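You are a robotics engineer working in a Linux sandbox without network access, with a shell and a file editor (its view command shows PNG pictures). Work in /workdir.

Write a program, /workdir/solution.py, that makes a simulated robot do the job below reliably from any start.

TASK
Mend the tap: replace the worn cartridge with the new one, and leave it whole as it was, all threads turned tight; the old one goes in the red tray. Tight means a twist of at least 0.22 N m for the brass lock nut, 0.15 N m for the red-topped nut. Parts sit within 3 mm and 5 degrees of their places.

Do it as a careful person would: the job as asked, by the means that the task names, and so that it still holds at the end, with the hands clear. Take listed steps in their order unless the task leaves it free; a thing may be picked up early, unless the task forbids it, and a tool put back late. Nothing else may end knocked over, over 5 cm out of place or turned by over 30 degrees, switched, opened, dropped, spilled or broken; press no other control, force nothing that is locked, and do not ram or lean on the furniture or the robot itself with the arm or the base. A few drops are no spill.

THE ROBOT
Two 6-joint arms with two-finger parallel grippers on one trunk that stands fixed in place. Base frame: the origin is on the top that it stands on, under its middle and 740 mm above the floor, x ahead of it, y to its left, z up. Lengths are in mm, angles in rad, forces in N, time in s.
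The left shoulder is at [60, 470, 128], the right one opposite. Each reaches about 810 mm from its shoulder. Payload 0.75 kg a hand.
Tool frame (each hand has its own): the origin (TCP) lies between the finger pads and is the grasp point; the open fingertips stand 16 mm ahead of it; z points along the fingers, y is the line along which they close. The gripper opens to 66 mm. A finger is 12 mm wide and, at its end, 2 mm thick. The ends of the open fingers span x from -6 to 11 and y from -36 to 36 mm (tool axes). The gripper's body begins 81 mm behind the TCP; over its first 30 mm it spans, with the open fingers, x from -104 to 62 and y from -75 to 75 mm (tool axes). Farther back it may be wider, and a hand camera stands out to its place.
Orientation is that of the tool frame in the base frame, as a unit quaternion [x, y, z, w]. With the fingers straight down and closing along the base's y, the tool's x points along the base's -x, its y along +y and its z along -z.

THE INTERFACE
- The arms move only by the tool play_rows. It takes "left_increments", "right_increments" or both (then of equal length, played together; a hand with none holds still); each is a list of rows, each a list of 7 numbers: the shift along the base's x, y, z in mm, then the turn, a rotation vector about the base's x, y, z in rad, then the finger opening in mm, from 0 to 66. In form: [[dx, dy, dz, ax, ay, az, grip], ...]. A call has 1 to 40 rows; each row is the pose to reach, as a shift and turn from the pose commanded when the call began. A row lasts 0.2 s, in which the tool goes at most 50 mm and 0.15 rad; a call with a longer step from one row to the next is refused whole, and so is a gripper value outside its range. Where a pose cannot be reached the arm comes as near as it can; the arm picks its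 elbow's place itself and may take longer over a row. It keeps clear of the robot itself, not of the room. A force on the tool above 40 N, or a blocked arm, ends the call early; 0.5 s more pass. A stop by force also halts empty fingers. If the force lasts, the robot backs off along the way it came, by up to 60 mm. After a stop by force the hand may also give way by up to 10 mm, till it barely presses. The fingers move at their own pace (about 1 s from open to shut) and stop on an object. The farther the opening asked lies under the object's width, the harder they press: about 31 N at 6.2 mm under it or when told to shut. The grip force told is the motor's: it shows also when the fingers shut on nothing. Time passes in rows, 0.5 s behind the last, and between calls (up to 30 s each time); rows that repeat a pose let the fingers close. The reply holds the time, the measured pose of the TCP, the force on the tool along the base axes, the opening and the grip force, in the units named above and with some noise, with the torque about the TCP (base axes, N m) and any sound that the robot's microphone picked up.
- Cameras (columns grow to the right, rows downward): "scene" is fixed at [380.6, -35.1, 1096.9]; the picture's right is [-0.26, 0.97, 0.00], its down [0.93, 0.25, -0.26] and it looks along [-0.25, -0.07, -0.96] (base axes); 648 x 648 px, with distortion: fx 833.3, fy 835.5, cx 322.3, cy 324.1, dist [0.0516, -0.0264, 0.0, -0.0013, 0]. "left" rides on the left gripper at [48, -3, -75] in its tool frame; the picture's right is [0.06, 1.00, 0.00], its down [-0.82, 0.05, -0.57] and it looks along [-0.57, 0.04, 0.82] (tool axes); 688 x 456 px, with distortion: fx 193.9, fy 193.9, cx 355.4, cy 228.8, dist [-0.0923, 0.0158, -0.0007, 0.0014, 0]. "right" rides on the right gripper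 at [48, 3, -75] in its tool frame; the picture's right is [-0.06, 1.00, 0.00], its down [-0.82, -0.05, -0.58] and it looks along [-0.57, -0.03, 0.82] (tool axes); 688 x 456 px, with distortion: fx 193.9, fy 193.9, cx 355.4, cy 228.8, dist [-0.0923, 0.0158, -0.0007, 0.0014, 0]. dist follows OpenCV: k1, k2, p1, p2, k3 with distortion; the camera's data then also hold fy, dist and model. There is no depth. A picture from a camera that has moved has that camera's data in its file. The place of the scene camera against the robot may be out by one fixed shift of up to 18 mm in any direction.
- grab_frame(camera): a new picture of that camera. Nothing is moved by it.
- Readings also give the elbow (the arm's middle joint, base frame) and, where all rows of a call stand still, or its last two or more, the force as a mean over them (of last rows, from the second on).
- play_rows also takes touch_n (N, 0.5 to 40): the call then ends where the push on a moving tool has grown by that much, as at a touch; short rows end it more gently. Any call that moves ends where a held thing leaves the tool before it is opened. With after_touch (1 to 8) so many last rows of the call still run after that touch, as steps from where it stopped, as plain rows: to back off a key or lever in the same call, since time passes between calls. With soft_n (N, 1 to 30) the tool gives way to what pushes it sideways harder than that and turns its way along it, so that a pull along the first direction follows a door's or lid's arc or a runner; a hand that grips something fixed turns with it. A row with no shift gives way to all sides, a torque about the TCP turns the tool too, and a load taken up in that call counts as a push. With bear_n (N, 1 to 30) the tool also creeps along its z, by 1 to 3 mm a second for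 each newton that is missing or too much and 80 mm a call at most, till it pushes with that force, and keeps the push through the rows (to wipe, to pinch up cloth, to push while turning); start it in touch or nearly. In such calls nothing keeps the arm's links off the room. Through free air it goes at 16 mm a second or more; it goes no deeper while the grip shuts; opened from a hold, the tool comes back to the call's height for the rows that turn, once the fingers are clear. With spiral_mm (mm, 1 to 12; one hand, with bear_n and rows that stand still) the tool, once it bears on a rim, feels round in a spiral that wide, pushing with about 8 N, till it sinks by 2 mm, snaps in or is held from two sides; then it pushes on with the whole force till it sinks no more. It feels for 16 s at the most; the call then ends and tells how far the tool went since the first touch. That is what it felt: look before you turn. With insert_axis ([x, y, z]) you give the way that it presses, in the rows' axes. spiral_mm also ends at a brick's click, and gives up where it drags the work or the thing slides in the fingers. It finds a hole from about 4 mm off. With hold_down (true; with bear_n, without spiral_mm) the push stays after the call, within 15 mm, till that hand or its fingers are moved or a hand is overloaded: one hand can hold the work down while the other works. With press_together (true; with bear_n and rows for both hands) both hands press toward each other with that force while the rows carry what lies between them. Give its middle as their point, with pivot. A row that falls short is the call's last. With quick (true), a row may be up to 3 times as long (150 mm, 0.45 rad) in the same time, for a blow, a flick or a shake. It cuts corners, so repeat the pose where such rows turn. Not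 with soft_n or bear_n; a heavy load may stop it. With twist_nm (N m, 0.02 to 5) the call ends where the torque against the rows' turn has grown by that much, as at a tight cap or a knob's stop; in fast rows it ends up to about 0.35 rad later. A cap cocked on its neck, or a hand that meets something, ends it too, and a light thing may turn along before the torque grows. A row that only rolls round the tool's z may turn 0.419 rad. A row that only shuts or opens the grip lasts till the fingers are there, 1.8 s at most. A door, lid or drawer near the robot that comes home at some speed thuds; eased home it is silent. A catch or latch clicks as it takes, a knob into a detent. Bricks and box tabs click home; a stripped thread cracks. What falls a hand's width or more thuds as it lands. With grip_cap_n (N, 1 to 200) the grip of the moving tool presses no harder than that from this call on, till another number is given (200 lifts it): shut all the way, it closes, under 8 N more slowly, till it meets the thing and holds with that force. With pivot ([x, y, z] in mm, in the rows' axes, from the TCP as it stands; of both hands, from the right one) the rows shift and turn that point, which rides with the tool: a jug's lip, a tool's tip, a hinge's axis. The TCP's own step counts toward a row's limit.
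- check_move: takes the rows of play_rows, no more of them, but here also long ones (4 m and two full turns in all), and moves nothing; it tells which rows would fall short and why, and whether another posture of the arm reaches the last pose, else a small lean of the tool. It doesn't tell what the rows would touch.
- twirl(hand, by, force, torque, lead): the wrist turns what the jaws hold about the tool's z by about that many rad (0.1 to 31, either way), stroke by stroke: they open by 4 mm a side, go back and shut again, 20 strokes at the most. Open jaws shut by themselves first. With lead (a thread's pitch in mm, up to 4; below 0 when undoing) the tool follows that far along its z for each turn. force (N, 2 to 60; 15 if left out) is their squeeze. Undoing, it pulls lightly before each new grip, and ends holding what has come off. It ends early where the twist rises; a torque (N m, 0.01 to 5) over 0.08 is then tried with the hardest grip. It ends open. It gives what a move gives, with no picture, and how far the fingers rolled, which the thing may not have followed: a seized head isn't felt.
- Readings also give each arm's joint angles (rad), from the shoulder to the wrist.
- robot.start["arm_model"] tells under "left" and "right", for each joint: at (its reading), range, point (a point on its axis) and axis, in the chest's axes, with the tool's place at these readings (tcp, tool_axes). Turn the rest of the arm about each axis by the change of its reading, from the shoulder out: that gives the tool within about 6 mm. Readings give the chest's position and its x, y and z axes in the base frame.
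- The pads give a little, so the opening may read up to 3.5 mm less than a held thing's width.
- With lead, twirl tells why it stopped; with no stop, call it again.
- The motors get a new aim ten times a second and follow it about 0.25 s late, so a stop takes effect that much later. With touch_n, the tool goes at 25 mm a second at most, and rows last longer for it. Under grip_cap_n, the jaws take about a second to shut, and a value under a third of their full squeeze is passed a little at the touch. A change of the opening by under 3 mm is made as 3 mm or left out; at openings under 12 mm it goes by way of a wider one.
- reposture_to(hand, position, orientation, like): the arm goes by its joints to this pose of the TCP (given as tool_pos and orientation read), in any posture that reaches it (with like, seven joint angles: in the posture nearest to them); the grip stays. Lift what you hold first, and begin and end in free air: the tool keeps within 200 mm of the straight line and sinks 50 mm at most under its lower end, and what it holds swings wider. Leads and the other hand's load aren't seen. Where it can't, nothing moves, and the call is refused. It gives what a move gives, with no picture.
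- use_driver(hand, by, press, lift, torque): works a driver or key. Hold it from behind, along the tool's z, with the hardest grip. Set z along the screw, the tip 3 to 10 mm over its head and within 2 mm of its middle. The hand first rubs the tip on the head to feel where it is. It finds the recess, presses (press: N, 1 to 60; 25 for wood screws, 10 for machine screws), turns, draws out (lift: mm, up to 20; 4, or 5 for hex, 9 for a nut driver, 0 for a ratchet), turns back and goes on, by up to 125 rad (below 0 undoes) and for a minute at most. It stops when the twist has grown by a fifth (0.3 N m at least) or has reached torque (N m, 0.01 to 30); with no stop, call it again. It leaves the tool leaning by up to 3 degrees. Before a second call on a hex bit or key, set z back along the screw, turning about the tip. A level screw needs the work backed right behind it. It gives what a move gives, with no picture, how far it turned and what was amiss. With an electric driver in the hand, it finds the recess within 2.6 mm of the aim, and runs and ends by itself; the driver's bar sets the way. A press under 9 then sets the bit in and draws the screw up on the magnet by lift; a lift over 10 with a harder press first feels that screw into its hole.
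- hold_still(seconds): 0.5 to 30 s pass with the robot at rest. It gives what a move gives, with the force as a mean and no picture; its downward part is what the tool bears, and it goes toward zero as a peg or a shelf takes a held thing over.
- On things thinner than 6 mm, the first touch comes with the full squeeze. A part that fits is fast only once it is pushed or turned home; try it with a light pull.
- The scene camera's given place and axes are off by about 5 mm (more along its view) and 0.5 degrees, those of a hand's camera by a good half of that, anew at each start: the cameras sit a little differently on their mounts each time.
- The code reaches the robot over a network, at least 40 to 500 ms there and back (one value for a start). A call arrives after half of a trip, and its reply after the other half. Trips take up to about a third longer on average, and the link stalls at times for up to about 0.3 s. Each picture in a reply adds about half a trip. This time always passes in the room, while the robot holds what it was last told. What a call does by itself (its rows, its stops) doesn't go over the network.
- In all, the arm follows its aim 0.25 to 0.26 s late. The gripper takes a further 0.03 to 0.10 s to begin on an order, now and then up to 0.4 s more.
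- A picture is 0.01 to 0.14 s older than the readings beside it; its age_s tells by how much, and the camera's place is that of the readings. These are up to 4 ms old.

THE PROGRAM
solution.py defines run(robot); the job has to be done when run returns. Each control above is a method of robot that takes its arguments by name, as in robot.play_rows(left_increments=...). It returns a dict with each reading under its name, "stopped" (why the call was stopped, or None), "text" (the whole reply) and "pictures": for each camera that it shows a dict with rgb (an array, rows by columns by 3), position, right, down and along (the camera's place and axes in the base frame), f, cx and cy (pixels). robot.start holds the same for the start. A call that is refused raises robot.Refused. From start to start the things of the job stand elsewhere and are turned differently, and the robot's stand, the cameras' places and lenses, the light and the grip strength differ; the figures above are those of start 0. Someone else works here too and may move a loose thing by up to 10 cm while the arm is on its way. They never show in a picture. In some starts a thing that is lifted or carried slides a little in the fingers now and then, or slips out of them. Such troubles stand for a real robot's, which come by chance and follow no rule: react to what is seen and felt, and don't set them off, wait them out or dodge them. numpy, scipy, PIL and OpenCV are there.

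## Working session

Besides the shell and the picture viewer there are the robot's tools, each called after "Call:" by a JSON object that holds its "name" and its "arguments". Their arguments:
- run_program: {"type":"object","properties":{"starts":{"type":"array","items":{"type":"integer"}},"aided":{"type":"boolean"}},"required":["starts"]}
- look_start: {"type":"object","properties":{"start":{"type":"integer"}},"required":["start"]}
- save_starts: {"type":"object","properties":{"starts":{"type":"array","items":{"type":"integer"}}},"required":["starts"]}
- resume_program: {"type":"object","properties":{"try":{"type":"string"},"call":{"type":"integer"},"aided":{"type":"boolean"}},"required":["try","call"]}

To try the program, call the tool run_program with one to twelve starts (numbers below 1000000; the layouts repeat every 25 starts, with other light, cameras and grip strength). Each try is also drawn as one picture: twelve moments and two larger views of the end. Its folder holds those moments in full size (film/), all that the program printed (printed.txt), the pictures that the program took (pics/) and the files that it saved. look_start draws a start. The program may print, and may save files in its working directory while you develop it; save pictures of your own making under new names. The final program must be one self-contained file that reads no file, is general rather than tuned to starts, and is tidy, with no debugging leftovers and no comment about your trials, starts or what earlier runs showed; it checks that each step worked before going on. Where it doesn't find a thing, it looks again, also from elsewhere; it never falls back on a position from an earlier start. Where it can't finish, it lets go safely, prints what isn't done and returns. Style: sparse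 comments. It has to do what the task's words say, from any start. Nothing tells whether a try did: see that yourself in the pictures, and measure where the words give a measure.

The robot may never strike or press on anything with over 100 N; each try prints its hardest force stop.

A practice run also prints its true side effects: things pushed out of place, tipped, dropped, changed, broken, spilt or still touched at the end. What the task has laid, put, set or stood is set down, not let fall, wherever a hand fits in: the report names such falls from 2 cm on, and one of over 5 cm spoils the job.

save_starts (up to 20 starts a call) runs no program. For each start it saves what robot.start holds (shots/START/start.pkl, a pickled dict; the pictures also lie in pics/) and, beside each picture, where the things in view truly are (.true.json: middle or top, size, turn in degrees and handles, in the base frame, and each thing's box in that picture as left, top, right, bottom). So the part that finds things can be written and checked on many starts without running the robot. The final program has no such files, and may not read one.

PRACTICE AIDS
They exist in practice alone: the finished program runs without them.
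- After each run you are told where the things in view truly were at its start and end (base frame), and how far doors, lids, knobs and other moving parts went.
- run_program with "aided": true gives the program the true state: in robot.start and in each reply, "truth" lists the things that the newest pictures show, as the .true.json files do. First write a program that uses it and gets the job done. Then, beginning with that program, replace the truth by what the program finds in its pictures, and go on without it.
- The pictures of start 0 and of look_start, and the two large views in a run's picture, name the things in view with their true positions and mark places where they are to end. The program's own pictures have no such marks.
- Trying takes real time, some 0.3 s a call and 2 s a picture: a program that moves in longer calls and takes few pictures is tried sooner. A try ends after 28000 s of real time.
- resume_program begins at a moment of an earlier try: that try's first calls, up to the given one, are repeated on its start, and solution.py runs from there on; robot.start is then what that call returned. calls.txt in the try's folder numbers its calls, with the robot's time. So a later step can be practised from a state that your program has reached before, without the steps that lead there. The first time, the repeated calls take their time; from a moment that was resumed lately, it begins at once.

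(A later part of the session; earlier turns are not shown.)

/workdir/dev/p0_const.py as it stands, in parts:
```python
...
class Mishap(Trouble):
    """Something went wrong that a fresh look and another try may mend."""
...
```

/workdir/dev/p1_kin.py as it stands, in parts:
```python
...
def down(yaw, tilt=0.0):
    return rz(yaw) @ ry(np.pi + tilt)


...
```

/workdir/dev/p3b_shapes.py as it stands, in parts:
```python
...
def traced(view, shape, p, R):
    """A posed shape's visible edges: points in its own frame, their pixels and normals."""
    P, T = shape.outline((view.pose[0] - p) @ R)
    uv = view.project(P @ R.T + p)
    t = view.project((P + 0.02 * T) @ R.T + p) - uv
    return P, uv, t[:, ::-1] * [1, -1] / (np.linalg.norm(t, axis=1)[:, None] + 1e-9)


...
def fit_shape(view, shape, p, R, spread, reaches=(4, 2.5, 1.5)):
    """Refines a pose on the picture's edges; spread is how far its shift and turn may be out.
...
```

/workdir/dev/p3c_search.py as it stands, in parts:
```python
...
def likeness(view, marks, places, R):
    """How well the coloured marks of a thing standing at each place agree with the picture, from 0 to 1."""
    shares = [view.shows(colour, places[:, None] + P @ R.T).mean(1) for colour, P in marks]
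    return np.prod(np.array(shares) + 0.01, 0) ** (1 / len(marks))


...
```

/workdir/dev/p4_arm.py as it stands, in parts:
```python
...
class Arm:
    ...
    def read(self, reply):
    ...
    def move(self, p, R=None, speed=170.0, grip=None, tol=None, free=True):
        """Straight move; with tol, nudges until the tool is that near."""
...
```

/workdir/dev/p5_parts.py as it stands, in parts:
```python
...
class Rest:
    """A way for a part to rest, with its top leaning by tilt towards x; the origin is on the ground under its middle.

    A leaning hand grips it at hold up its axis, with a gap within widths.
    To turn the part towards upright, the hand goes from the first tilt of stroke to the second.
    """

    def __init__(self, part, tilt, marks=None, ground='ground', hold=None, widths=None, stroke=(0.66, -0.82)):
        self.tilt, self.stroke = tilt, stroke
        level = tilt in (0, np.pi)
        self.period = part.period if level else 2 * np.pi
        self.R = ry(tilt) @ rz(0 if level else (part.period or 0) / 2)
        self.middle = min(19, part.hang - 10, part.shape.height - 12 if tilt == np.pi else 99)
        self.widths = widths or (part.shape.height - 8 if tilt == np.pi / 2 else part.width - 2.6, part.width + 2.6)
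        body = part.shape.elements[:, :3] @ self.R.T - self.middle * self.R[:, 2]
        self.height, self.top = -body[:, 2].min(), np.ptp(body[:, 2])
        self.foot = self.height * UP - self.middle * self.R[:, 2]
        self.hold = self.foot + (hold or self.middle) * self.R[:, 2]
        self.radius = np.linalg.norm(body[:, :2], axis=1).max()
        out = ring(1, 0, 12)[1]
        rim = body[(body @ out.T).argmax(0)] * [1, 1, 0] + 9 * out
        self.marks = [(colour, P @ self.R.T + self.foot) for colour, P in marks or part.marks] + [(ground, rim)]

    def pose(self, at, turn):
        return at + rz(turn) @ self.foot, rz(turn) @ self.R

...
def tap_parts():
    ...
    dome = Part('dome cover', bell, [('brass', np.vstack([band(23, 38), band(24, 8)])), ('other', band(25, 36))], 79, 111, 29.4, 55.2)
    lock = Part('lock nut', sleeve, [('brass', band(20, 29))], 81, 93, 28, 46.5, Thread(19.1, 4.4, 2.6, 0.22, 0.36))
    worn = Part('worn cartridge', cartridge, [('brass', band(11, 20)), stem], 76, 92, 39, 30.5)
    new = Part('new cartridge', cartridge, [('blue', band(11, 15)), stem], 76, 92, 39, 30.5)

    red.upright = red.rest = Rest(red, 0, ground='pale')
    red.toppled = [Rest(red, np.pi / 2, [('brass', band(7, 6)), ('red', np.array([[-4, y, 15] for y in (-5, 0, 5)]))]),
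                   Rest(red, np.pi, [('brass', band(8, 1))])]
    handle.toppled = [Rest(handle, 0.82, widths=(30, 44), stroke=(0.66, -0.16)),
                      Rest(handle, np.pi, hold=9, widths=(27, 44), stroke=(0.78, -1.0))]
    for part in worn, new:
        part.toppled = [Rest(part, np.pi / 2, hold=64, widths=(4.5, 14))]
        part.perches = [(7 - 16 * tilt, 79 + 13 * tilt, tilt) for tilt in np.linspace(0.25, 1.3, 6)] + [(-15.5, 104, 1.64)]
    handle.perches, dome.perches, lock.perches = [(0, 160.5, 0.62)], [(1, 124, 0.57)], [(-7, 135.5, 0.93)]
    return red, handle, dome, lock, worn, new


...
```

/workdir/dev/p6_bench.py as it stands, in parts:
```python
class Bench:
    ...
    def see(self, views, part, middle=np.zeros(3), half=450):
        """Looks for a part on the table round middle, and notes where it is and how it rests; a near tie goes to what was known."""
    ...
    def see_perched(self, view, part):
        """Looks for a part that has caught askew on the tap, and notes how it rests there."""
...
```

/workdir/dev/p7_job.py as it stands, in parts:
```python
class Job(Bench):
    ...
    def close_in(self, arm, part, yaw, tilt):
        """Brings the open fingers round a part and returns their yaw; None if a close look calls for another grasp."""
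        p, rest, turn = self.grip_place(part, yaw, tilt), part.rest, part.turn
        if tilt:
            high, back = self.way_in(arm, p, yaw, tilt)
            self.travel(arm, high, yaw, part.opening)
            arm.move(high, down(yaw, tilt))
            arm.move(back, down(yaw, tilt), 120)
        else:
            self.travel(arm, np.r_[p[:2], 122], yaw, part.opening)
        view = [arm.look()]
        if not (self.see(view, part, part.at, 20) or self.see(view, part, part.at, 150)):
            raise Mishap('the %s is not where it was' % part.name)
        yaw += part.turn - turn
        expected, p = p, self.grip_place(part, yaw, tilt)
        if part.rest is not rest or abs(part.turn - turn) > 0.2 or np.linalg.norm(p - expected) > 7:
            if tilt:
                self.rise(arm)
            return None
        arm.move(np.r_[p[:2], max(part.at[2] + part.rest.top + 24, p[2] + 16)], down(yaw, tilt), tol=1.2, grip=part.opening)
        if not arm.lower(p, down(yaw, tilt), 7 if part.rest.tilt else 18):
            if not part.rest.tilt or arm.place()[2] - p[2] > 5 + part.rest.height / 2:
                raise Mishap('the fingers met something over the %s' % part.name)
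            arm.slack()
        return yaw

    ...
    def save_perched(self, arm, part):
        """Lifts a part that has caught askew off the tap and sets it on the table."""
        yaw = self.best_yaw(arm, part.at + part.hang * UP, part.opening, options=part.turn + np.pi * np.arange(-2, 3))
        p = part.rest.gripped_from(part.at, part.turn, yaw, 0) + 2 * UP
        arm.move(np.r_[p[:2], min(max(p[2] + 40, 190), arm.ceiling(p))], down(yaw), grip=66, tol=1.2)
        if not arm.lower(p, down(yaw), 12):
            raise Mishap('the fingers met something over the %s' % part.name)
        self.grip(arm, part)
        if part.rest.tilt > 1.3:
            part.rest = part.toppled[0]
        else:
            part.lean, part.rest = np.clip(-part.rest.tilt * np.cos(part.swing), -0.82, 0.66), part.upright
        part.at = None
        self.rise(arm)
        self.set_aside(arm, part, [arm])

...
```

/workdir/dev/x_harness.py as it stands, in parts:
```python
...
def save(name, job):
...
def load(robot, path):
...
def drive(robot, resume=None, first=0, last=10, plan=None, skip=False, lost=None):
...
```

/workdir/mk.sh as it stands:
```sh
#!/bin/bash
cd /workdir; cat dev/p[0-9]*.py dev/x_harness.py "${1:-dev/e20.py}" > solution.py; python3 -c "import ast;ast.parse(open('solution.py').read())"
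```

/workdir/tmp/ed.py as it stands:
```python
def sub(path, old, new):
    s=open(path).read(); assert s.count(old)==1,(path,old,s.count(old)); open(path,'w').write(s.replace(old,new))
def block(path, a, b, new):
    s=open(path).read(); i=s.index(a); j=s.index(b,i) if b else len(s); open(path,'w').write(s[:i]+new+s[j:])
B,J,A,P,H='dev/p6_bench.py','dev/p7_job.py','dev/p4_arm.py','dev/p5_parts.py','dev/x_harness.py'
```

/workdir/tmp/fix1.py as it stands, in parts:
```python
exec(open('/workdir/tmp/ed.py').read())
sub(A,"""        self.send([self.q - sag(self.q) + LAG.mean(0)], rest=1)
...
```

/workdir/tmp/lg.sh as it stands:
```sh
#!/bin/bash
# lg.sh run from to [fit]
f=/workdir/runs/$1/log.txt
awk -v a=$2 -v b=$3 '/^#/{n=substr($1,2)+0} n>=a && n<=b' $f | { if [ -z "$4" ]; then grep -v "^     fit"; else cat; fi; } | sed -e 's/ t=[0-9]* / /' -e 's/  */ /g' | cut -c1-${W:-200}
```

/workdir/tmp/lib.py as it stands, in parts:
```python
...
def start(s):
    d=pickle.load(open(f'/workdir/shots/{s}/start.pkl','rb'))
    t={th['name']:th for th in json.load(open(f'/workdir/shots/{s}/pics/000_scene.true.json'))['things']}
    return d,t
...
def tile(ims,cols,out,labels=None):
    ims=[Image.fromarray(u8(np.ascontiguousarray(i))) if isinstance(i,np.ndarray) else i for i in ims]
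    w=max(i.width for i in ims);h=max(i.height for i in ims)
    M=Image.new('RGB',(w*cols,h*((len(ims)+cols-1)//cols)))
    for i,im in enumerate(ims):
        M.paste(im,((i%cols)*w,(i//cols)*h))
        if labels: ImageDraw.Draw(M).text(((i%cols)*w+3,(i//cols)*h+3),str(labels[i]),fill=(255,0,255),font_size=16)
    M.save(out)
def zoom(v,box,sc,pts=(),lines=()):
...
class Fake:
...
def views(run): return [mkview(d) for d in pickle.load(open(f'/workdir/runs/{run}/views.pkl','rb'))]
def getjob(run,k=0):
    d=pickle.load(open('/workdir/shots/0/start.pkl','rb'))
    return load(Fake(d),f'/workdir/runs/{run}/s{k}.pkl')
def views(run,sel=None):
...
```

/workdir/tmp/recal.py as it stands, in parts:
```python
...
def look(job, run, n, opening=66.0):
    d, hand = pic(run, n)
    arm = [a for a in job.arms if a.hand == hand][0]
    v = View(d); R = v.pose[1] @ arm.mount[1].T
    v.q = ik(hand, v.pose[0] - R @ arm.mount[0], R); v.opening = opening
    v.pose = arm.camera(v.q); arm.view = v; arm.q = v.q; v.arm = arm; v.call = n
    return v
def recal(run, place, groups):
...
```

```bash
cd /workdir; python3 - <<'E'
exec(open('/workdir/tmp/ed.py').read())
sub(P, '''    """A way for a part to rest, with its top leaning by tilt towards x; the origin is on the ground under its middle.
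''', '''    """A way for a part to rest, its top leaning by tilt towards x or skew from it; the origin is on the ground under its middle.
''')
sub(P, "widths=None, stroke=(0.66, -0.82)):", "widths=None, stroke=(0.66, -0.82), skew=0.0):")
sub(P, "self.R = ry(tilt) @ rz(0 if level else (part.period or 0) / 2)", "self.R = rz(skew) @ ry(tilt) @ rz(0 if level else (part.period or 0) / 2 - skew)")
sub(P, """stroke=(0.66, -0.16)),
""", """stroke=(0.66, -0.16)),
                      Rest(handle, 0.58, widths=(30, 44), stroke=(0.4, -0.02), skew=np.pi / 4),
""")
sub(P, """    handle.perches, dome.perches, lock.perches = [(0, 160.5, 0.62)], [(1, 124, 0.57)], [(-7, 135.5, 0.93)]
""", """    handle.perches = [(0, 160.5, 0.62)]
    dome.perches = [(1, 124, 0.57), *np.linspace((-7, 127, 0.8), (2.5, 139.5, 1.29), 4)]
    lock.perches = list(np.linspace((-8.5, 131.5, 0.77), (-3, 143, 1.25), 4))
""")
E
cat > tmp/t1.py <<'E'
exec(open('/workdir/tmp/recal.py').read())
run = '060_start314'
job = load(Fake(pickle.load(open('/workdir/shots/0/start.pkl', 'rb'))), '/workdir/tmp/j314.pkl')
log = print
h = job.handle; h.on_tap = False; h.at = np.array([20., -160, 0])
for n in 159, 515, 519, 530, 534, 539, 546, 554, 557, 562, 570, 577, 580, 586, 591:
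    v = look(job, run, n); print(n, end=' ')
    job.see([v], h, h.at, 150)
run = '060_start313'
job = load(Fake(pickle.load(open('/workdir/shots/0/start.pkl', 'rb'))), '/workdir/tmp/j313.pkl')
for n in 172, 175, 188:
    t = time.time(); job.see_perched(look(job, run, n), job.dome); print(time.time() - t)
E
python3 tmp/t1.py; ls tmp/*.py
```

```text
159    see cross handle 0.69 [  19.5 -160.7   -0.1] tilt 0.00 turn 0.78
515    see cross handle 0.88 [  19.  -161.8   -0. ] tilt 0.00 turn 0.77
519    see cross handle 0.74 [  19.3 -160.7   -0.1] tilt 0.00 turn 0.79
530    see cross handle 0.52 [  -7.6 -209.4   -0. ] tilt 0.82 turn 1.19
534    see cross handle 0.46 [  -8.5 -205.7   -0. ] tilt 0.00 turn 0.54
539    see cross handle 0.51 [  -9.6 -203.8   -0. ] tilt 0.58 turn -0.26
546    see cross handle 0.42 [  -9.4 -203.4   -0. ] tilt 0.58 turn -0.28
554    see cross handle 0.50 [ -10.5 -203.5   -0. ] tilt 0.58 turn -0.25
557    see cross handle 0.50 [  -9.7 -204.1   -0. ] tilt 0.58 turn -0.20
562    see cross handle 0.48 [  -9.8 -203.9   -0.1] tilt 0.58 turn -0.25
570    see cross handle 0.42
577    see cross handle 0.49 [  -8.  -209.8   -0. ] tilt 0.82 turn 1.19
580    see cross handle 0.42
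586    see cross handle 0.47 [  -9.9 -204.    -0. ] tilt 0.58 turn -0.26
591    see cross handle 0.42
   perched dome cover 0.64 [ -0.67   2.94 139.75] [-0.19  0.93  0.31]
1.5918478965759277
   perched dome cover 0.51 [ -2.39   1.88 140.42] [-0.07  0.96  0.25]
1.6135153770446777
   perched dome cover 0.65 [ -0.33   2.6  138.72] [-0.12  0.95  0.28]
1.6724047660827637
tmp/a1.py
tmp/a2.py
tmp/a3.py
tmp/a4.py
tmp/a5.py
tmp/a6.py
tmp/a7.py
tmp/an1.py
tmp/an10.py
tmp/an2.py
tmp/an3.py
tmp/an4.py
tmp/an5.py
tmp/an6.py
tmp/an7.py
tmp/an8.py
tmp/an9.py
tmp/b1.py
tmp/b2.py
tmp/b3.py
tmp/b4.py
tmp/b5.py
tmp/b6.py
tmp/b7.py
tmp/b8.py
tmp/b9.py
tmp/ba1.py
tmp/c1.py
tmp/c2.py
tmp/c3.py
tmp/c4.py
tmp/c5.py
tmp/col.py
tmp/d1.py
tmp/d2.py
tmp/d3.py
tmp/d4.py
tmp/d5.py
tmp/d6.py
tmp/drops.py
tmp/e1.py
tmp/e2.py
tmp/ed.py
tmp/ed1.py
tmp/fit1.py
tmp/fix1.py
tmp/h1.py
tmp/lay.py
tmp/lib.py
tmp/lib_old.py
tmp/ls.py
tmp/m1.py
tmp/m2.py
tmp/mkset.py
tmp/mkset2.py
tmp/mont.py
tmp/multi.py
tmp/nat.py
tmp/perch.py
tmp/r1.py
tmp/r2.py
tmp/r3.py
tmp/r3old.py
tmp/r4.py
tmp/r5.py
tmp/r6.py
tmp/recal.py
tmp/sh.py
tmp/show.py
tmp/t1.py
tmp/t2.py
tmp/t3.py
tmp/t4.py
tmp/tile.py
tmp/v1.py
tmp/v2.py
tmp/z.py
```

```bash
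cd /workdir; cat > tmp/t1.py <<'E'
exec(open('/workdir/tmp/recal.py').read())
run = '060_start314'
job = load(Fake(pickle.load(open('/workdir/shots/0/start.pkl', 'rb'))), '/workdir/tmp/j314.pkl')
h = job.handle; rest = h.toppled[1]; ims = []
for n in 534, 539, 546, 557, 562, 570:
    v = look(job, run, n); out = []
    for tilt in (0.3, 0.4, 0.5, 0.6):
        r = Rest(h, tilt, skew=np.pi / 4)
        p0, R0 = r.pose(np.array([-9.7, -204, 0]), -0.25)
        p, R, s = fit_shape(v, h.shape, p0, R0, [3, 3, 1, .1, .1, .1], (5, 3, 2, 1.5))
        out.append((s, likeness(v, r.marks, np.array([[-9.7, -204, 0]]), rz(-0.25))[0], p + 14 * R[:, 2], np.arccos(R[2, 2]), np.arctan2(R[1, 2], R[0, 2]), p, R))
    out.sort(key=lambda o: -o[0])
    for o in out[:2]: print(n, '  %.2f %.2f' % o[:2], o[2], '%.2f %.2f' % o[3:5])
    _, uv, _ = traced(v, h.shape, *out[0][5:]); c = uv.mean(0)
    ims.append(zoom(v, (c[0] - 50, c[1] - 50, c[0] + 50, c[1] + 50), 4.5, [(uv, 'magenta')]))
tile(ims, 3, '/workdir/tmp/a.png')
E
python3 tmp/t1.py
```

```text
534   0.79 0.98 [ -10.67 -206.71   16.51] 0.61 0.81
534   0.79 0.98 [ -10.82 -206.6    17.68] 0.62 0.81
539   0.76 0.92 [ -10.03 -206.79   17.08] 0.59 0.85
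539   0.76 0.92 [ -10.09 -206.65   17.77] 0.61 0.84
546   0.85 0.95 [ -10.   -205.69   17.49] 0.60 0.92
546   0.84 0.95 [ -10.51 -205.36   16.2 ] 0.58 0.93
557   0.75 1.01 [ -10.19 -206.08   14.53] 0.58 0.86
557   0.74 1.01 [ -10.34 -206.33   16.24] 0.61 0.85
562   0.76 0.92 [ -10.14 -206.65   16.4 ] 0.56 0.82
562   0.73 0.92 [ -10.19 -206.61   17.78] 0.60 0.83
570   0.81 0.87 [  -9.29 -206.67   17.61] 0.61 0.84
570   0.77 0.87 [  -8.69 -206.69   16.64] 0.60 0.85
```

View /workdir/tmp/a.png

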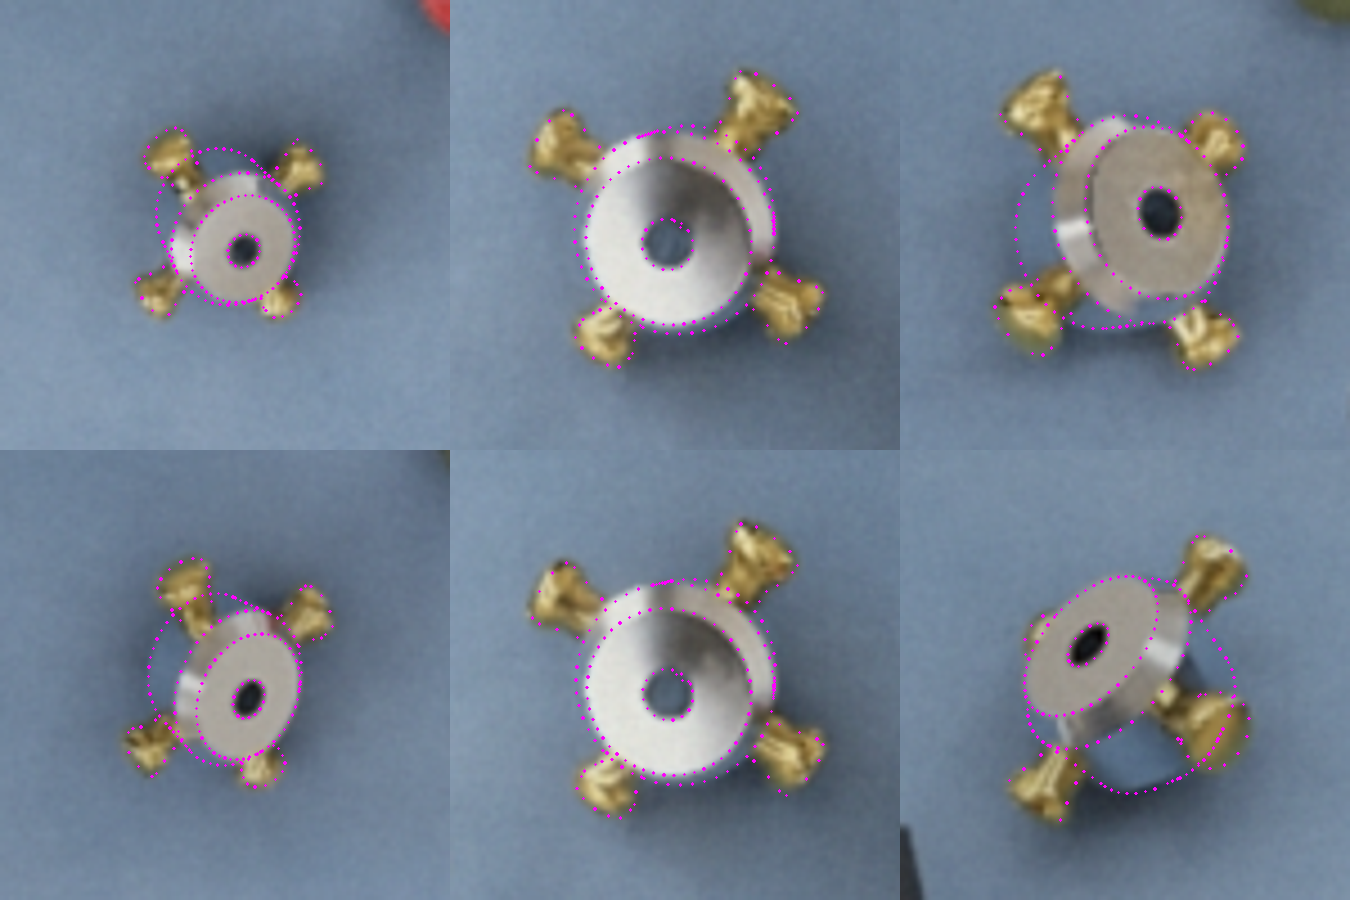

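```bash
cd /workdir; python3 - <<'E'
exec(open('/workdir/tmp/ed.py').read())
sub(P, """                      Rest(handle, 0.58, widths=(30, 44), stroke=(0.4, -0.02), skew=np.pi / 4),
""", """                      *[Rest(handle, 0.6, widths=(30, 44), stroke=(0.44, -0.1), skew=skew) for skew in (-0.5, 0.5)],
""")
sub(J, """        arm.move(np.r_[p[:2], max(part.at[2] + part.rest.top + 24, p[2] + 16)], down(yaw, tilt), tol=1.2, grip=part.opening)
""", """        arm.move(np.r_[p[:2], max(part.at[2] + part.rest.top + 24, p[2] + 16)], down(yaw, tilt), tol=1.2, grip=part.opening)
        log('   there', part.name, '%.2f' % part.rest.tilt, np.round([likeness(arm.view if k else arm.look(), [m], part.at[None], rz(part.turn))[0] for k, m in enumerate(part.rest.marks)], 2))
""")
E
cat > tmp/t1.py <<'E'
exec(open('/workdir/tmp/recal.py').read())
run = '060_start314'
job = load(Fake(pickle.load(open('/workdir/shots/0/start.pkl', 'rb'))), '/workdir/tmp/j314.pkl')
log = print
h = job.handle; h.on_tap = False; h.at = np.array([20., -160, 0])
for n in 159, 515, 519, 530, 534, 539, 546, 554, 557, 562, 570, 577, 580, 586, 591:
    v = look(job, run, n); t = time.time()
    job.see([v], h, h.at, 150); print(n, '%.1f s' % (time.time() - t), ([h.upright] + h.toppled).index(h.rest))
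E
python3 tmp/t1.py; cat tmp/perch.py | head -40; cat tmp/mkset2.py | head -30
```

```text
   see cross handle 0.69 [  19.5 -160.7   -0.1] tilt 0.00 turn 0.78
159 1.0 s 0
   see cross handle 0.88 [  19.  -161.8   -0. ] tilt 0.00 turn 0.77
515 1.0 s 0
   see cross handle 0.74 [  19.3 -160.7   -0.1] tilt 0.00 turn 0.79
519 1.6 s 0
   see cross handle 0.76 [  -9.  -205.3    0. ] tilt 0.60 turn 1.30
530 0.9 s 2
   see cross handle 0.80 [  -9.4 -205.    -0. ] tilt 0.60 turn 1.30
534 1.5 s 2
   see cross handle 0.75 [  -8.9 -205.1   -0. ] tilt 0.60 turn 1.29
539 1.8 s 2
   see cross handle 0.65 [  -9.  -204.    -0.1] tilt 0.60 turn 1.31
546 2.0 s 2
   see cross handle 0.80 [  -9.3 -205.4   -0. ] tilt 0.60 turn 1.30
554 1.8 s 2
   see cross handle 0.76 [  -9.1 -204.8   -0.1] tilt 0.60 turn 1.31
557 1.2 s 2
   see cross handle 0.73 [  -9.  -205.1   -0. ] tilt 0.60 turn 1.29
562 1.8 s 2
   see cross handle 0.76 [  -8.  -205.    -0.1] tilt 0.60 turn 1.31
570 1.9 s 2
   see cross handle 0.75 [  -9.4 -205.5   -0. ] tilt 0.60 turn 1.31
577 1.8 s 2
   see cross handle 0.82 [  -9.1 -205.5   -0. ] tilt 0.60 turn 1.31
580 1.7 s 2
   see cross handle 0.77 [  -9.1 -205.2   -0. ] tilt 0.60 turn 1.29
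586 1.9 s 2
   see cross handle 0.65 [  -8.7 -204.6   -0.1] tilt 0.60 turn 1.33
591 1.9 s 2
import glob,pickle,os,numpy as np
for d in sorted(glob.glob('runs/*_start*')):
    f=d+'/views.pkl'
    if not os.path.exists(f): continue
    try: V=pickle.load(open(f,'rb'))
    except Exception as e: continue
    tap=None; seen=set()
    for v in V:
        for t in v.get('truth') or []:
            if 'centre' not in t: continue
            if tap is None and t['name'].startswith('gold dome'): tap=np.array(t['centre'][:2])
    s=int(d.split('start')[1])%25
    ty={**{k:0 for k in (1,2,3,4,9,11,14,15,16,23)},**{k:-50 for k in (0,10,12)},**{k:-100 for k in (5,7,8,17,21,24)},**{k:50 for k in (6,13,20,22)},19:100,18:100}[s]
    tap=np.array([15 if s==18 else 115,ty])
    last={}
    for v in V:
        if 'recover' not in v['label']: continue
        for t in v.get('truth') or []:
            if 'centre' not in t or t['name'].startswith(('tap','red tray')): continue
            c=np.array(t['centre'],float); rel=c[:2]-tap
            if np.linalg.norm(rel)<60 and c[2]>60 and t['tilt']>7 and t['name'] not in seen:
                seen.add(t['name']); print(d[5:],v['call'],t['name'][:14],rel,'r %.1f'%np.linalg.norm(rel),'z',c[2],'tilt',t['tilt'],'yaw',t['yaw'])
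exec(open('/workdir/tmp/lib.py').read())
TN={1:'cross',2:'gold',3:'brass',4:'worn',5:'new'}
S=[]
for run in sorted(glob.glob('/workdir/runs/03[01]_*')):
    run=run.split('/')[-1]; s=int(run.split('start')[1]); _,t=start(s%25)
    tap=np.array([*t['cross handle']['centre'][:2],0.])
    D=pickle.load(open(f'/workdir/runs/{run}/views.pkl','rb'))
    F=[f for f in sorted(glob.glob(f'/workdir/runs/{run}/pics/*.png'),key=lambda f:int(os.path.basename(f).split('_')[0])) if 'scene' not in f and not os.path.basename(f).startswith('000')]
    assert len(F)==len(D),(run,len(F),len(D))
    for d,f in zip(D,F):
        w=d['label'].split()
        if w[0]=='survey': continue
        tr={kk:(np.array(x['centre'])-tap,x['yaw'],x['tilt']) for kk,n in TN.items() for x in d['truth'] or [] if x['name'].startswith(n) and 'centre' in x}
        S.append(dict(d,file=f,tr=tr,run=run,step=w[0],part=w[1],where=w[-1],truth=None))
pickle.dump(S,open('/workdir/tmp/set2.pkl','wb'))
```

```bash
cd /workdir; cat > tmp/t3.py <<'E'
exec(open('/workdir/tmp/lib.py').read())
import sys
got = []
log = lambda *a: got.append(a)
for s in sys.argv[1:]:
    run = '049_start' + s
    job = getjob(run, 8); h = job.handle; at, turn = h.at.copy(), h.turn
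    line = []
    for v in views(run, lambda d: 'cross handle' in d['label'] and ('close_in' in d['label'] or 'set_down' in d['label'])):
        h.at, h.turn, h.rest = at, turn, h.upright
        job.see([v], h, at, 20); line.append('%s/%.1f' % (got[-1][2], h.rest.tilt))
        h.at, h.rest = None, h.toppled[-1]
        job.see([v], h, at, 150); line.append('%s/%.1f' % (got[-1][2], h.rest.tilt))
    for v in views(run, lambda d: d['label'].startswith(('fit new cartridge fit<', 'fit lock nut fit<'))):
        for part in [job.dome] + [job.lock] * ('new' in v.label):
            line.append('%s:%s' % (part.name[:4], job.see_perched(v, part)))
    print(run, *line, flush=True)
E
(python3 tmp/t3.py 300 301 302 303 304 305 &  python3 tmp/t3.py 306 307 308 309 310 311; wait)
```

```text
049_start306 0.70/0.0 0.64/0.0 0.70/0.0 0.65/0.0 dome:False lock:False dome:False
049_start300 0.77/0.0 0.71/0.0 0.69/0.0 0.65/0.0 dome:False lock:False dome:False
049_start307 0.90/0.0 0.85/0.0 0.79/0.0 0.75/0.0 dome:False lock:False dome:False
049_start301 0.79/0.0 0.74/0.0 0.71/0.0 0.67/0.0 dome:False lock:False dome:False
049_start308 0.82/0.0 0.78/0.0 0.81/0.0 0.76/0.0 dome:False lock:False dome:False
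049_start302 0.76/0.0 0.71/0.0 0.84/0.0 0.81/0.0 dome:False lock:False dome:False
049_start309 0.71/0.0 0.66/0.0 0.73/0.0 0.69/0.0 dome:False lock:False dome:False
049_start303 0.78/0.0 0.75/0.0 0.65/0.0 0.61/0.0 dome:False lock:False dome:False
049_start310 0.81/0.0 0.76/0.0 0.86/0.0 0.81/0.0 dome:False lock:False dome:False
049_start304 0.74/0.0 0.69/0.0 0.75/0.0 0.70/0.0 dome:False lock:False dome:False
049_start311 0.79/0.0 0.75/0.0 0.86/0.0 0.81/0.0 dome:False lock:False dome:False
049_start305 0.77/0.0 0.74/0.0 0.78/0.0 0.73/0.0 dome:False lock:False dome:False
```

```bash
cd /workdir; cat > tmp/t1.py <<'E'
exec(open('/workdir/tmp/recal.py').read())
log = print
st = pickle.load(open('/workdir/shots/0/start.pkl', 'rb'))
run = '060_start314'
job = load(Fake(st), '/workdir/tmp/j314.pkl'); job.main = job.busy = job.arms[0]
v = look(job, run, 515)
job.see([v], job.red); job.see([v], job.handle); job.see([v], job.worn, job.tray, 60)
job.new.at, job.new.on_tap = 76 * UP, True
for p in job.parts: p.held = (-p.hang * UP, np.eye(3))
save('/workdir/tmp/k314', job)
run = '060_start313'
job = load(Fake(st), '/workdir/tmp/j313.pkl'); job.main = job.busy = job.arms[1]
v = look(job, run, 172)
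job.see([v], job.red); job.see([v], job.handle)
for p in job.parts[:3]: p.held = (-p.hang * UP, np.eye(3))
save('/workdir/tmp/k313', job)
E
python3 tmp/t1.py; cat > dev/e26.py <<'E'


def run(robot):
    if robot.start['t'] > 500:
        drive(robot, '/workdir/tmp/k314.pkl', 8, 10, lost=('right', 473, False))
    else:
        drive(robot, '/workdir/tmp/k313.pkl', 2, 4, lost=('left', 136, True))
E
./mk.sh dev/e26.py
```

```text
   see red-topped nut 0.91 [ -61.1 -141.4   -0. ] tilt 0.00 turn 0.00
   see cross handle 0.87 [  19.  -161.8   -0. ] tilt 0.00 turn 0.77
   see worn cartridge 0.92 [ 51.6 214.6   4. ] tilt 0.00 turn 0.00
   see red-topped nut 0.91 [-101.   111.5   -0. ] tilt 0.00 turn 0.00
   see cross handle 0.79 [-60.7 181.8  -0.1] tilt 0.00 turn -0.69
```

Call:
{"name": "resume_program", "arguments": {"try": "060_start313", "call": 136, "aided": true}}

```text
start 313: the program ran to its end; ended at 406 s after 101 calls; force stops 0; side effects: none; picture: runs/063_start313/film.png
truly, at the start (base frame, mm): new cartridge middle [211.0, 0.0, 44.0], turned 96.0 degrees; cross handle middle [115.0, 50.0, 138.0], turned 90.0 degrees; gold dome cover middle [115.0, 50.0, 99.0], turned 90.0 degrees; red-topped nut top [-135.0, 50.0, 0.0], turned 90.0 degrees; scrap tray top [198.0, 257.0, 4.0], turned 116.0 degrees; red tray middle [198.0, 257.0, 15.0], turned 116.0 degrees
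truly, at the end (base frame, mm): new cartridge middle [211.0, 0.0, 44.0], turned 96.0 degrees; cross handle middle [54.0, 231.0, 14.0], turned 141.0 degrees; brass lock nut middle [-38.0, 129.0, 15.0], turned -14.0 degrees; gold dome cover middle [-59.0, 256.0, 20.0], turned 6.0 degrees; red-topped nut top [-135.0, 50.0, 0.0], turned 90.0 degrees; worn cartridge middle [115.0, 50.0, 120.0], turned 90.0 degrees; scrap tray top [198.0, 257.0, 4.0], turned 116.0 degrees; tap leaflet middle [-247.0, 61.0, 133.0], turned 90.0 degrees; red tray middle [198.0, 257.0, 15.0], turned 116.0 degrees
lost
2 strip dome cover       from call 137  t=291 real=57 at=[-173.4  206.5    0. ] axis=[0. 0.]
3 strip lock nut         from call 171  t=406 real=172 at=[-152.5   79.5   -0.2] axis=[0.3 0.2]
end at call 237
```

Call:
{"name": "resume_program", "arguments": {"try": "060_start314", "call": 473, "aided": true}}

```text
start 314: the program ran to its end; ended at 1018 s after 146 calls; force stops 0; side effects: none; picture: runs/064_start314/film.png
truly, at the start (base frame, mm): new cartridge middle [234.0, -137.0, 44.0], turned 72.0 degrees; cross handle middle [115.0, 0.0, 138.0], turned 90.0 degrees; gold dome cover middle [115.0, 0.0, 99.0], turned 90.0 degrees; red-topped nut top [-135.0, 0.0, 0.0], turned 90.0 degrees; scrap tray top [167.0, 210.0, 4.0], turned 110.0 degrees; red tray middle [167.0, 210.0, 15.0], turned 110.0 degrees
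truly, at the end (base frame, mm): cross handle middle [115.0, 0.0, 138.0], turned 0.0 degrees; gold dome cover middle [115.0, 0.0, 99.0], turned 89.0 degrees; red-topped nut top [-135.0, 0.0, 0.0], turned 90.0 degrees; worn cartridge middle [166.0, 213.0, 48.0], turned 61.0 degrees; scrap tray top [167.0, 210.0, 4.0], turned 110.0 degrees; red tray middle [167.0, 210.0, 15.0], turned 110.0 degrees
lost
8 fit cross handle       from call 474  t=895 real=130 at=[  0.4   0.  123.8] axis=[0. 0.]
9 fit red-topped nut     from call 540  t=1006 real=273 at=[ -0.3  -0.  153. ] axis=[0. 0.]
end at call 614
```

```bash
cd /workdir; W=140 tmp/lg.sh 063_start313 136 171 | grep -v "travel"; W=140 tmp/lg.sh 064_start314 473 515 | grep -v travel
```

```text
#137 LOOK lost drive<run<<module> [('new cartr', [211.0, 0.0, 44.0], 96.0, 0), ('cross han', [54.0, 231.0, 14.0], 141.0, 0), ('brass loc', [
==== 2 strip dome cover
#138 l slack<release<recover p=[-58.6 58.9 206.4] tilt=[ 0.1 -0.2] yaw=0.46 open=0.0 gf=25 F=[ 0.1 -3. -0.2] Mz=-0.01 dev=[ 1 -2 -2 -1 5 1] 
#139 l fingers<release<recover p=[-58.6 59. 206.4] tilt=[ 0.1 -0.2] yaw=0.46 open=66.1 gf=0 F=[-0.6 -0.3 -0.3] Mz=0.09 dev=[ 1 -1 -2 -1 5 1]
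#140 l move<rise<recover p=[-58.5 58. 206.3] tilt=[ 0.1 -0.5] yaw=0.46 open=66.1 gf=0 F=[-0.6 -5.3 2.3] Mz=0.07 dev=[-1 -3 2 1 2 -1] 
#143 LOOK strip dome cover look_from<recover<carry_out [('new cartr', [211.0, 0.0, 44.0], 96.0, 0), ('cross han', [54.0, 231.0, 14.0], 141.0
 on tap dome cover [ 0.2 0.8 79.4] yaw 0.00 share 0.27 like 0.80
 perched dome cover 0.74 [ -1.31 2.15 140.01] [-0.11 0.96 0.27]
#144 l move<save_perched<recover p=[ -4. 17.8 196.1] tilt=[-0.1 -0.1] yaw=-1.46 open=66.1 gf=0 F=[ 1.5 -9.2 1.7] Mz=0.09 dev=[ 4 -12 5 -1 1 
#145 l lower<save_perched<recover p=[ -2.9 17.9 186.9] tilt=[-0.1 0. ] yaw=-1.46 open=66.1 gf=0 F=[-0.2 -0.4 3.2] Mz=0.01 dev=[-4 9 7 -4 -3 
#146 l lower<save_perched<recover p=[ -3.2 17.9 176.7] tilt=[-0.1 0.1] yaw=-1.45 open=66.1 gf=0 F=[0.8 0.3 3.4] Mz=-0.11 dev=[ 6 7 7 -2 -4 7
#147 l lower<save_perched<recover p=[ -3.2 18.5 166.9] tilt=[-0.1 0.1] yaw=-1.45 open=66.1 gf=0 F=[ 0.9 -0.2 4.4] Mz=-0.05 dev=[ 6 9 5 -2 -3
#148 l lower<save_perched<recover p=[ -3.3 17.9 157.5] tilt=[-0.1 0.1] yaw=-1.45 open=66.1 gf=0 F=[ 1.2 -0.8 5. ] Mz=-0.10 dev=[ 6 7 8 -2 -4
#149 l fingers<grip<save_perched p=[ -3.3 17.9 157.3] tilt=[-0.1 0.1] yaw=-1.45 open=56.0 gf=32 F=[1. 1.6 3.4] Mz=-0.07 dev=[ 6 7 8 -2 -4 5]
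#150 l move<rise<save_perched p=[ -3.8 17.6 195.4] tilt=[0. 0.] yaw=-1.45 open=56.0 gf=31 F=[ 0.6 -0.9 -5. ] Mz=-0.03 dev=[ 3 -13 -9 0 2 2] 
#154 LOOK strip dome cover look_from<set_aside<save_perched [('new cartr', [211.0, 0.0, 44.0], 96.0, 0), ('cross han', [54.0, 231.0, 14.0], 
#157 l move<approach<set_aside p=[-191.1 187.1 191.7] tilt=[27.6 20.8] yaw=-2.49 open=56.0 gf=32 F=[ 7. 6.4 -0.2] Mz=0.02 dev=[ 9 12 -4 -3 7
#158 l move<approach<set_aside p=[-191.7 187.3 113.6] tilt=[27.5 20.7] yaw=-2.49 open=56.0 gf=32 F=[ 1.5 -0.8 7.6] Mz=0.12 dev=[ 9 17 12 -3 
#159 l move<approach<set_aside p=[-159. 213.7 55.6] tilt=[27.5 20.6] yaw=-2.49 open=56.0 gf=32 F=[-1.2 -0.8 3.6] Mz=0.08 dev=[-5 10 7 -4 5 1
#160 l lower<set_down<set_aside p=[-156.3 213.6 52. ] tilt=[28.1 21.2] yaw=-2.49 open=56.0 gf=32 F=[0.8 1.5 5.4] Mz=0.26 dev=[-2 7 8 0 0 -8]
#161 l lower<set_down<set_aside p=[-157. 213.2 48.5] tilt=[28. 21.3] yaw=-2.49 open=56.0 gf=31 F=[ 2.3 -0.4 7.7] Mz=0.12 dev=[10 6 12 0 -5 6
#162 l lower<set_down<set_aside p=[-156.7 213.2 45.2] tilt=[27.6 20.9] yaw=-2.49 open=56.0 gf=32 F=[ 2.6 -3. 7.8] Mz=0.21 dev=[11 13 8 -2 2 
#163 l lower<set_down<set_aside p=[-156.8 213.1 41.7] tilt=[27.8 20.9] yaw=-2.49 open=56.0 gf=32 F=[ 2.3 -1.6 7.3] Mz=0.34 dev=[10 11 11 -1 
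#164 l lower<set_down<set_aside p=[-156.7 213.1 40.7] tilt=[27.7 20.8] yaw=-2.49 open=56.0 gf=32 F=[-0.9 -4.2 13.2] Mz=0.13 dev=[10 18 14 0 
#165 l slack<set_down<set_aside p=[-156.5 213.2 40.8] tilt=[27.8 20.8] yaw=-2.49 open=56.0 gf=32 F=[ 1.1 1.4 -1.1] Mz=0.02 dev=[ 0 -3 -1 1 -
#166 l slack<release<set_down p=[-156.6 213.1 40.8] tilt=[27.8 20.8] yaw=-2.49 open=56.0 gf=32 F=[ 1.4 0.1 -0.3] Mz=0.02 dev=[ 0 -3 0 0 0 0]
#167 l fingers<release<set_down p=[-156.7 213. 40.8] tilt=[27.8 20.8] yaw=-2.49 open=65.8 gf=0 F=[ 0.9 1.4 -1.2] Mz=0.02 dev=[ 0 -3 0 -1 0 -
#168 l move<rise<set_down p=[-192.3 186. 96.2] tilt=[27.5 20.8] yaw=-2.49 open=65.8 gf=0 F=[ 5.6 6. -0.2] Mz=0.03 dev=[ 5 5 -5 -1 3 -1] 
#169 l move<rise<set_down p=[-193.1 186.1 195. ] tilt=[27.4 20.7] yaw=-2.50 open=65.8 gf=0 F=[-0.2 -0.1 -4.9] Mz=0.06 dev=[ 2 -12 -8 -1 3 -4
#170 l move<rise<set_down p=[-191.6 187.2 195.7] tilt=[ 0.1 -0.1] yaw=-2.50 open=65.8 gf=0 F=[-4.9 -5.3 2.7] Mz=0.14 dev=[-7 -7 6 2 -3 -9] 
#171 LOOK strip dome cover set_down<set_aside<save_perched [('new cartr', [211.0, 0.0, 44.0], 96.0, 0), ('cross han', [54.0, 231.0, 14.0], 1
 see dome cover 0.98 [-173.4 206.5 0. ] tilt 0.00 turn 0.64
==== 3 strip lock nut
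#474 LOOK lost drive<run<<module> [('new cartr', [116.0, 0.0, 120.0], 72.0, 0), ('cross han', [107.0, -204.0, 17.0], 131.0, 34), ('brass loc
==== 8 fit cross handle
#475 r slack<release<recover p=[ 19.2 -164.3 26.1] tilt=[-0.2 -0.6] yaw=-0.01 open=0.0 gf=25 F=[-2.1 -5.5 -1.3] Mz=0.00 dev=[-1 -3 0 -3 -9 1
#476 r fingers<release<recover p=[ 19.9 -164. 25.7] tilt=[-0.1 -0.5] yaw=-0.00 open=49.0 gf=0 F=[-0.5 -3. -1.2] Mz=0.02 dev=[ 0 -4 -1 -1 -5 
#477 r move<rise<recover p=[ 19.7 -162.6 196.9] tilt=[-0.1 -0.3] yaw=0.00 open=49.0 gf=0 F=[ 0.1 -0.8 -5. ] Mz=0.08 dev=[ 0 -11 -5 -1 0 3] 
#480 LOOK fit cross handle look_from<recover<carry_out [('new cartr', [116.0, 0.0, 120.0], 72.0, 0), ('cross han', [105.0, -207.0, 17.0], 12
 on tap cross handle [ 0.1 -0.1 123.6] yaw 0.37 share 0.19 like 0.72
 perched cross handle 0.36
#483 LOOK fit cross handle look_from<recover<carry_out [('new cartr', [116.0, 0.0, 120.0], 72.0, 0), ('cross han', [105.0, -207.0, 17.0], 12
 see cross handle 0.77 [ -9.2 -205.2 0. ] tilt 0.60 turn 1.27
#486 r move<close_in<pick p=[ 0.5 -169.8 189.4] tilt=[ -7.1 -23. ] yaw=1.27 open=57.0 gf=0 F=[-2.6 -8.9 -3.7] Mz=-0.09 dev=[ -7 6 -10 1 5 -5
#487 r move<close_in<pick p=[ 1.4 -171. 90.9] tilt=[ -7. -23.3] yaw=1.28 open=57.0 gf=0 F=[-0.7 1.7 3.2] Mz=-0.12 dev=[-7 7 5 0 2 -3] 
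#488 LOOK fit cross handle close_in<pick<fetch [('new cartr', [116.0, 0.0, 120.0], 72.0, 0), ('cross han', [105.0, -207.0, 17.0], 121.0, 34)
 see cross handle 0.74 [ -9.1 -204.6 -0.1] tilt 0.60 turn 1.27
#489 r move<close_in<pick p=[ -6.6 -198. 64.6] tilt=[ -7.3 -23.6] yaw=1.27 open=57.0 gf=0 F=[ 3. 8.6 -2. ] Mz=0.13 dev=[ 7 -14 11 2 -6 6] 
#490 LOOK fit cross handle close_in<pick<fetch [('new cartr', [116.0, 0.0, 120.0], 72.0, 0), ('cross han', [105.0, -207.0, 17.0], 121.0, 34)
 there cross handle 0.60 [1.01 1.01 1.01]
#491 r lower<close_in<pick p=[ -7.1 -198.1 57.2] tilt=[ -7.2 -23.3] yaw=1.27 open=57.0 gf=0 F=[0.9 1.6 3. ] Mz=0.12 dev=[6 7 6 1 0 5] 
#492 r lower<close_in<pick p=[ -7.6 -198. 49.2] tilt=[ -7.5 -23.4] yaw=1.27 open=57.0 gf=0 F=[0.8 1.4 2.5] Mz=0.00 dev=[ 7 3 8 -3 -1 -3] 
#493 r lower<close_in<pick p=[ -8.6 -197.8 43. ] tilt=[ -7.3 -23.4] yaw=1.27 open=57.0 gf=0 F=[1.9 1.2 3.2] Mz=0.06 dev=[ 2 5 9 -4 -3 0] 
#494 r lower<close_in<pick p=[ -8.6 -199.1 34.8] tilt=[ -7.2 -23.2] yaw=1.27 open=57.0 gf=0 F=[-0.6 1. 3.5] Mz=-0.11 dev=[ -9 8 2 -2 5 -14] 
#495 r lower<close_in<pick p=[ -7.6 -198.3 28.1] tilt=[ -7.4 -23.3] yaw=1.27 open=57.0 gf=0 F=[-1.5 2.2 3.1] Mz=-0.04 dev=[-5 5 7 -4 0 -3] 
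#496 r fingers<grip<pick p=[ -7.6 -198.7 26.8] tilt=[ -7.4 -23.3] yaw=1.27 open=33.4 gf=33 F=[-0.5 1.1 2.2] Mz=-0.05 dev=[-4 3 5 -4 4 -3] 
#497 r move<rise<pick p=[ 0.1 -169.3 89. ] tilt=[ -7.8 -23.3] yaw=1.27 open=33.4 gf=33 F=[-0.8 -0.4 -6.2] Mz=-0.02 dev=[ -5 -16 -9 -4 2 4] 
#498 r move<rise<pick p=[ 0.5 -168.3 193.9] tilt=[ -7.9 -23.3] yaw=1.26 open=33.4 gf=33 F=[-0.7 -0.3 -6.1] Mz=0.07 dev=[ -3 -15 -10 0 3 1] 
#499 r move<rise<pick p=[ -0.1 -170.9 193.9] tilt=[-0. -0.2] yaw=1.25 open=33.4 gf=33 F=[2.8 8.3 1.9] Mz=0.06 dev=[ 6 -10 4 -1 -2 1] 
#502 r move<approach<set_aside p=[ 15. -159.6 189.5] tilt=[ 5.1 -1.3] yaw=-0.26 open=33.4 gf=32 F=[ 0. -8. -4.7] Mz=0.09 dev=[ 8 7 -13 -5 3 
#503 r move<approach<set_aside p=[ 15.6 -157.5 113. ] tilt=[ 5.6 -1.6] yaw=-0.26 open=33.4 gf=33 F=[1.4 0.8 2.9] Mz=0.02 dev=[ 6 3 8 0 -1 2]
#504 r move<approach<set_aside p=[ 21.7 -161.1 41.7] tilt=[ 5.7 -1.9] yaw=-0.26 open=33.4 gf=33 F=[-1. 1.6 2.9] Mz=0.04 dev=[-7 2 6 3 -1 -1]
#505 r lower<set_down<set_aside p=[ 21.9 -161.9 36. ] tilt=[ 5.7 -1.9] yaw=-0.26 open=33.4 gf=33 F=[-0.7 1.5 2.7] Mz=-0.09 dev=[ -7 3 5 5 -3
#506 r lower<set_down<set_aside p=[ 22.4 -161.4 32.7] tilt=[ 5.6 -1.8] yaw=-0.26 open=33.4 gf=34 F=[-0.8 1.3 3.7] Mz=-0.07 dev=[-5 6 5 3 -3 
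#507 r lower<set_down<set_aside p=[ 22. -160.8 29. ] tilt=[ 5.5 -1.9] yaw=-0.27 open=33.4 gf=32 F=[1.3 1.7 3.1] Mz=0.03 dev=[ 6 4 8 1 -7 1] 
#508 r lower<set_down<set_aside p=[ 21.7 -161.3 25.1] tilt=[ 5.4 -1.6] yaw=-0.26 open=33.4 gf=33 F=[0.3 1.4 4.3] Mz=-0.17 dev=[ 6 8 2 -3 -1 
#509 r lower<set_down<set_aside p=[ 22.6 -158.5 25. ] tilt=[ 5.8 -1.6] yaw=-0.26 open=33.4 gf=33 F=[-0.8 -8.5 9.8] Mz=0.02 dev=[ 4 11 -2 3 -
#510 r slack<set_down<set_aside p=[ 22.6 -158.4 25.1] tilt=[ 5.8 -1.6] yaw=-0.26 open=33.4 gf=33 F=[-0.5 -1.3 -0.7] Mz=-0.02 dev=[ 0 -2 -1 0
#511 r slack<release<set_down p=[ 22.5 -158.3 25.1] tilt=[ 5.7 -1.4] yaw=-0.26 open=33.4 gf=33 F=[ 0. -1.2 -1. ] Mz=-0.04 dev=[ 1 -1 -2 -2 2
#512 r fingers<release<set_down p=[ 23.3 -158.6 25.4] tilt=[ 5.9 -1.6] yaw=-0.26 open=49.2 gf=0 F=[0. 0.2 0.2] Mz=0.03 dev=[ 1 -2 -1 2 -1 -2
#513 r move<rise<set_down p=[ 23. -159.4 195. ] tilt=[ 5.8 -1.8] yaw=-0.25 open=49.2 gf=0 F=[-0.6 0.1 -5.4] Mz=-0.07 dev=[ -1 -11 -10 1 0 -3
#514 LOOK fit cross handle set_down<set_aside<fetch [('new cartr', [116.0, 0.0, 120.0], 72.0, 0), ('cross han', [134.0, -159.0, 14.0], 30.0,
 see cross handle 0.80 [ 19.5 -158.3 -0. ] tilt 0.00 turn 0.53
```

```bash
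cd /workdir; python3 - <<'E'
exec(open('/workdir/tmp/ed.py').read())
sub(J, """        log('   there', part.name, '%.2f' % part.rest.tilt, np.round([likeness(arm.view if k else arm.look(), [m], part.at[None], rz(part.turn))[0] for k, m in enumerate(part.rest.marks)], 2))
""", """        there = likeness(arm.look(), rest.marks[:-1], part.at[None], rz(part.turn))[0] > 0.3
        log('   there', part.name, '%.2f' % part.rest.tilt, np.round([likeness(arm.view, [m], part.at[None], rz(part.turn))[0] for k, m in enumerate(part.rest.marks)], 2))
        if not there:
            raise Mishap('the %s is no longer under the hand' % part.name)
""")
sub(J, "if part.rest.tilt > 1.3:", "if part.rest.tilt > 1.15:")
E
./mk.sh
```

```text
(no output)
```

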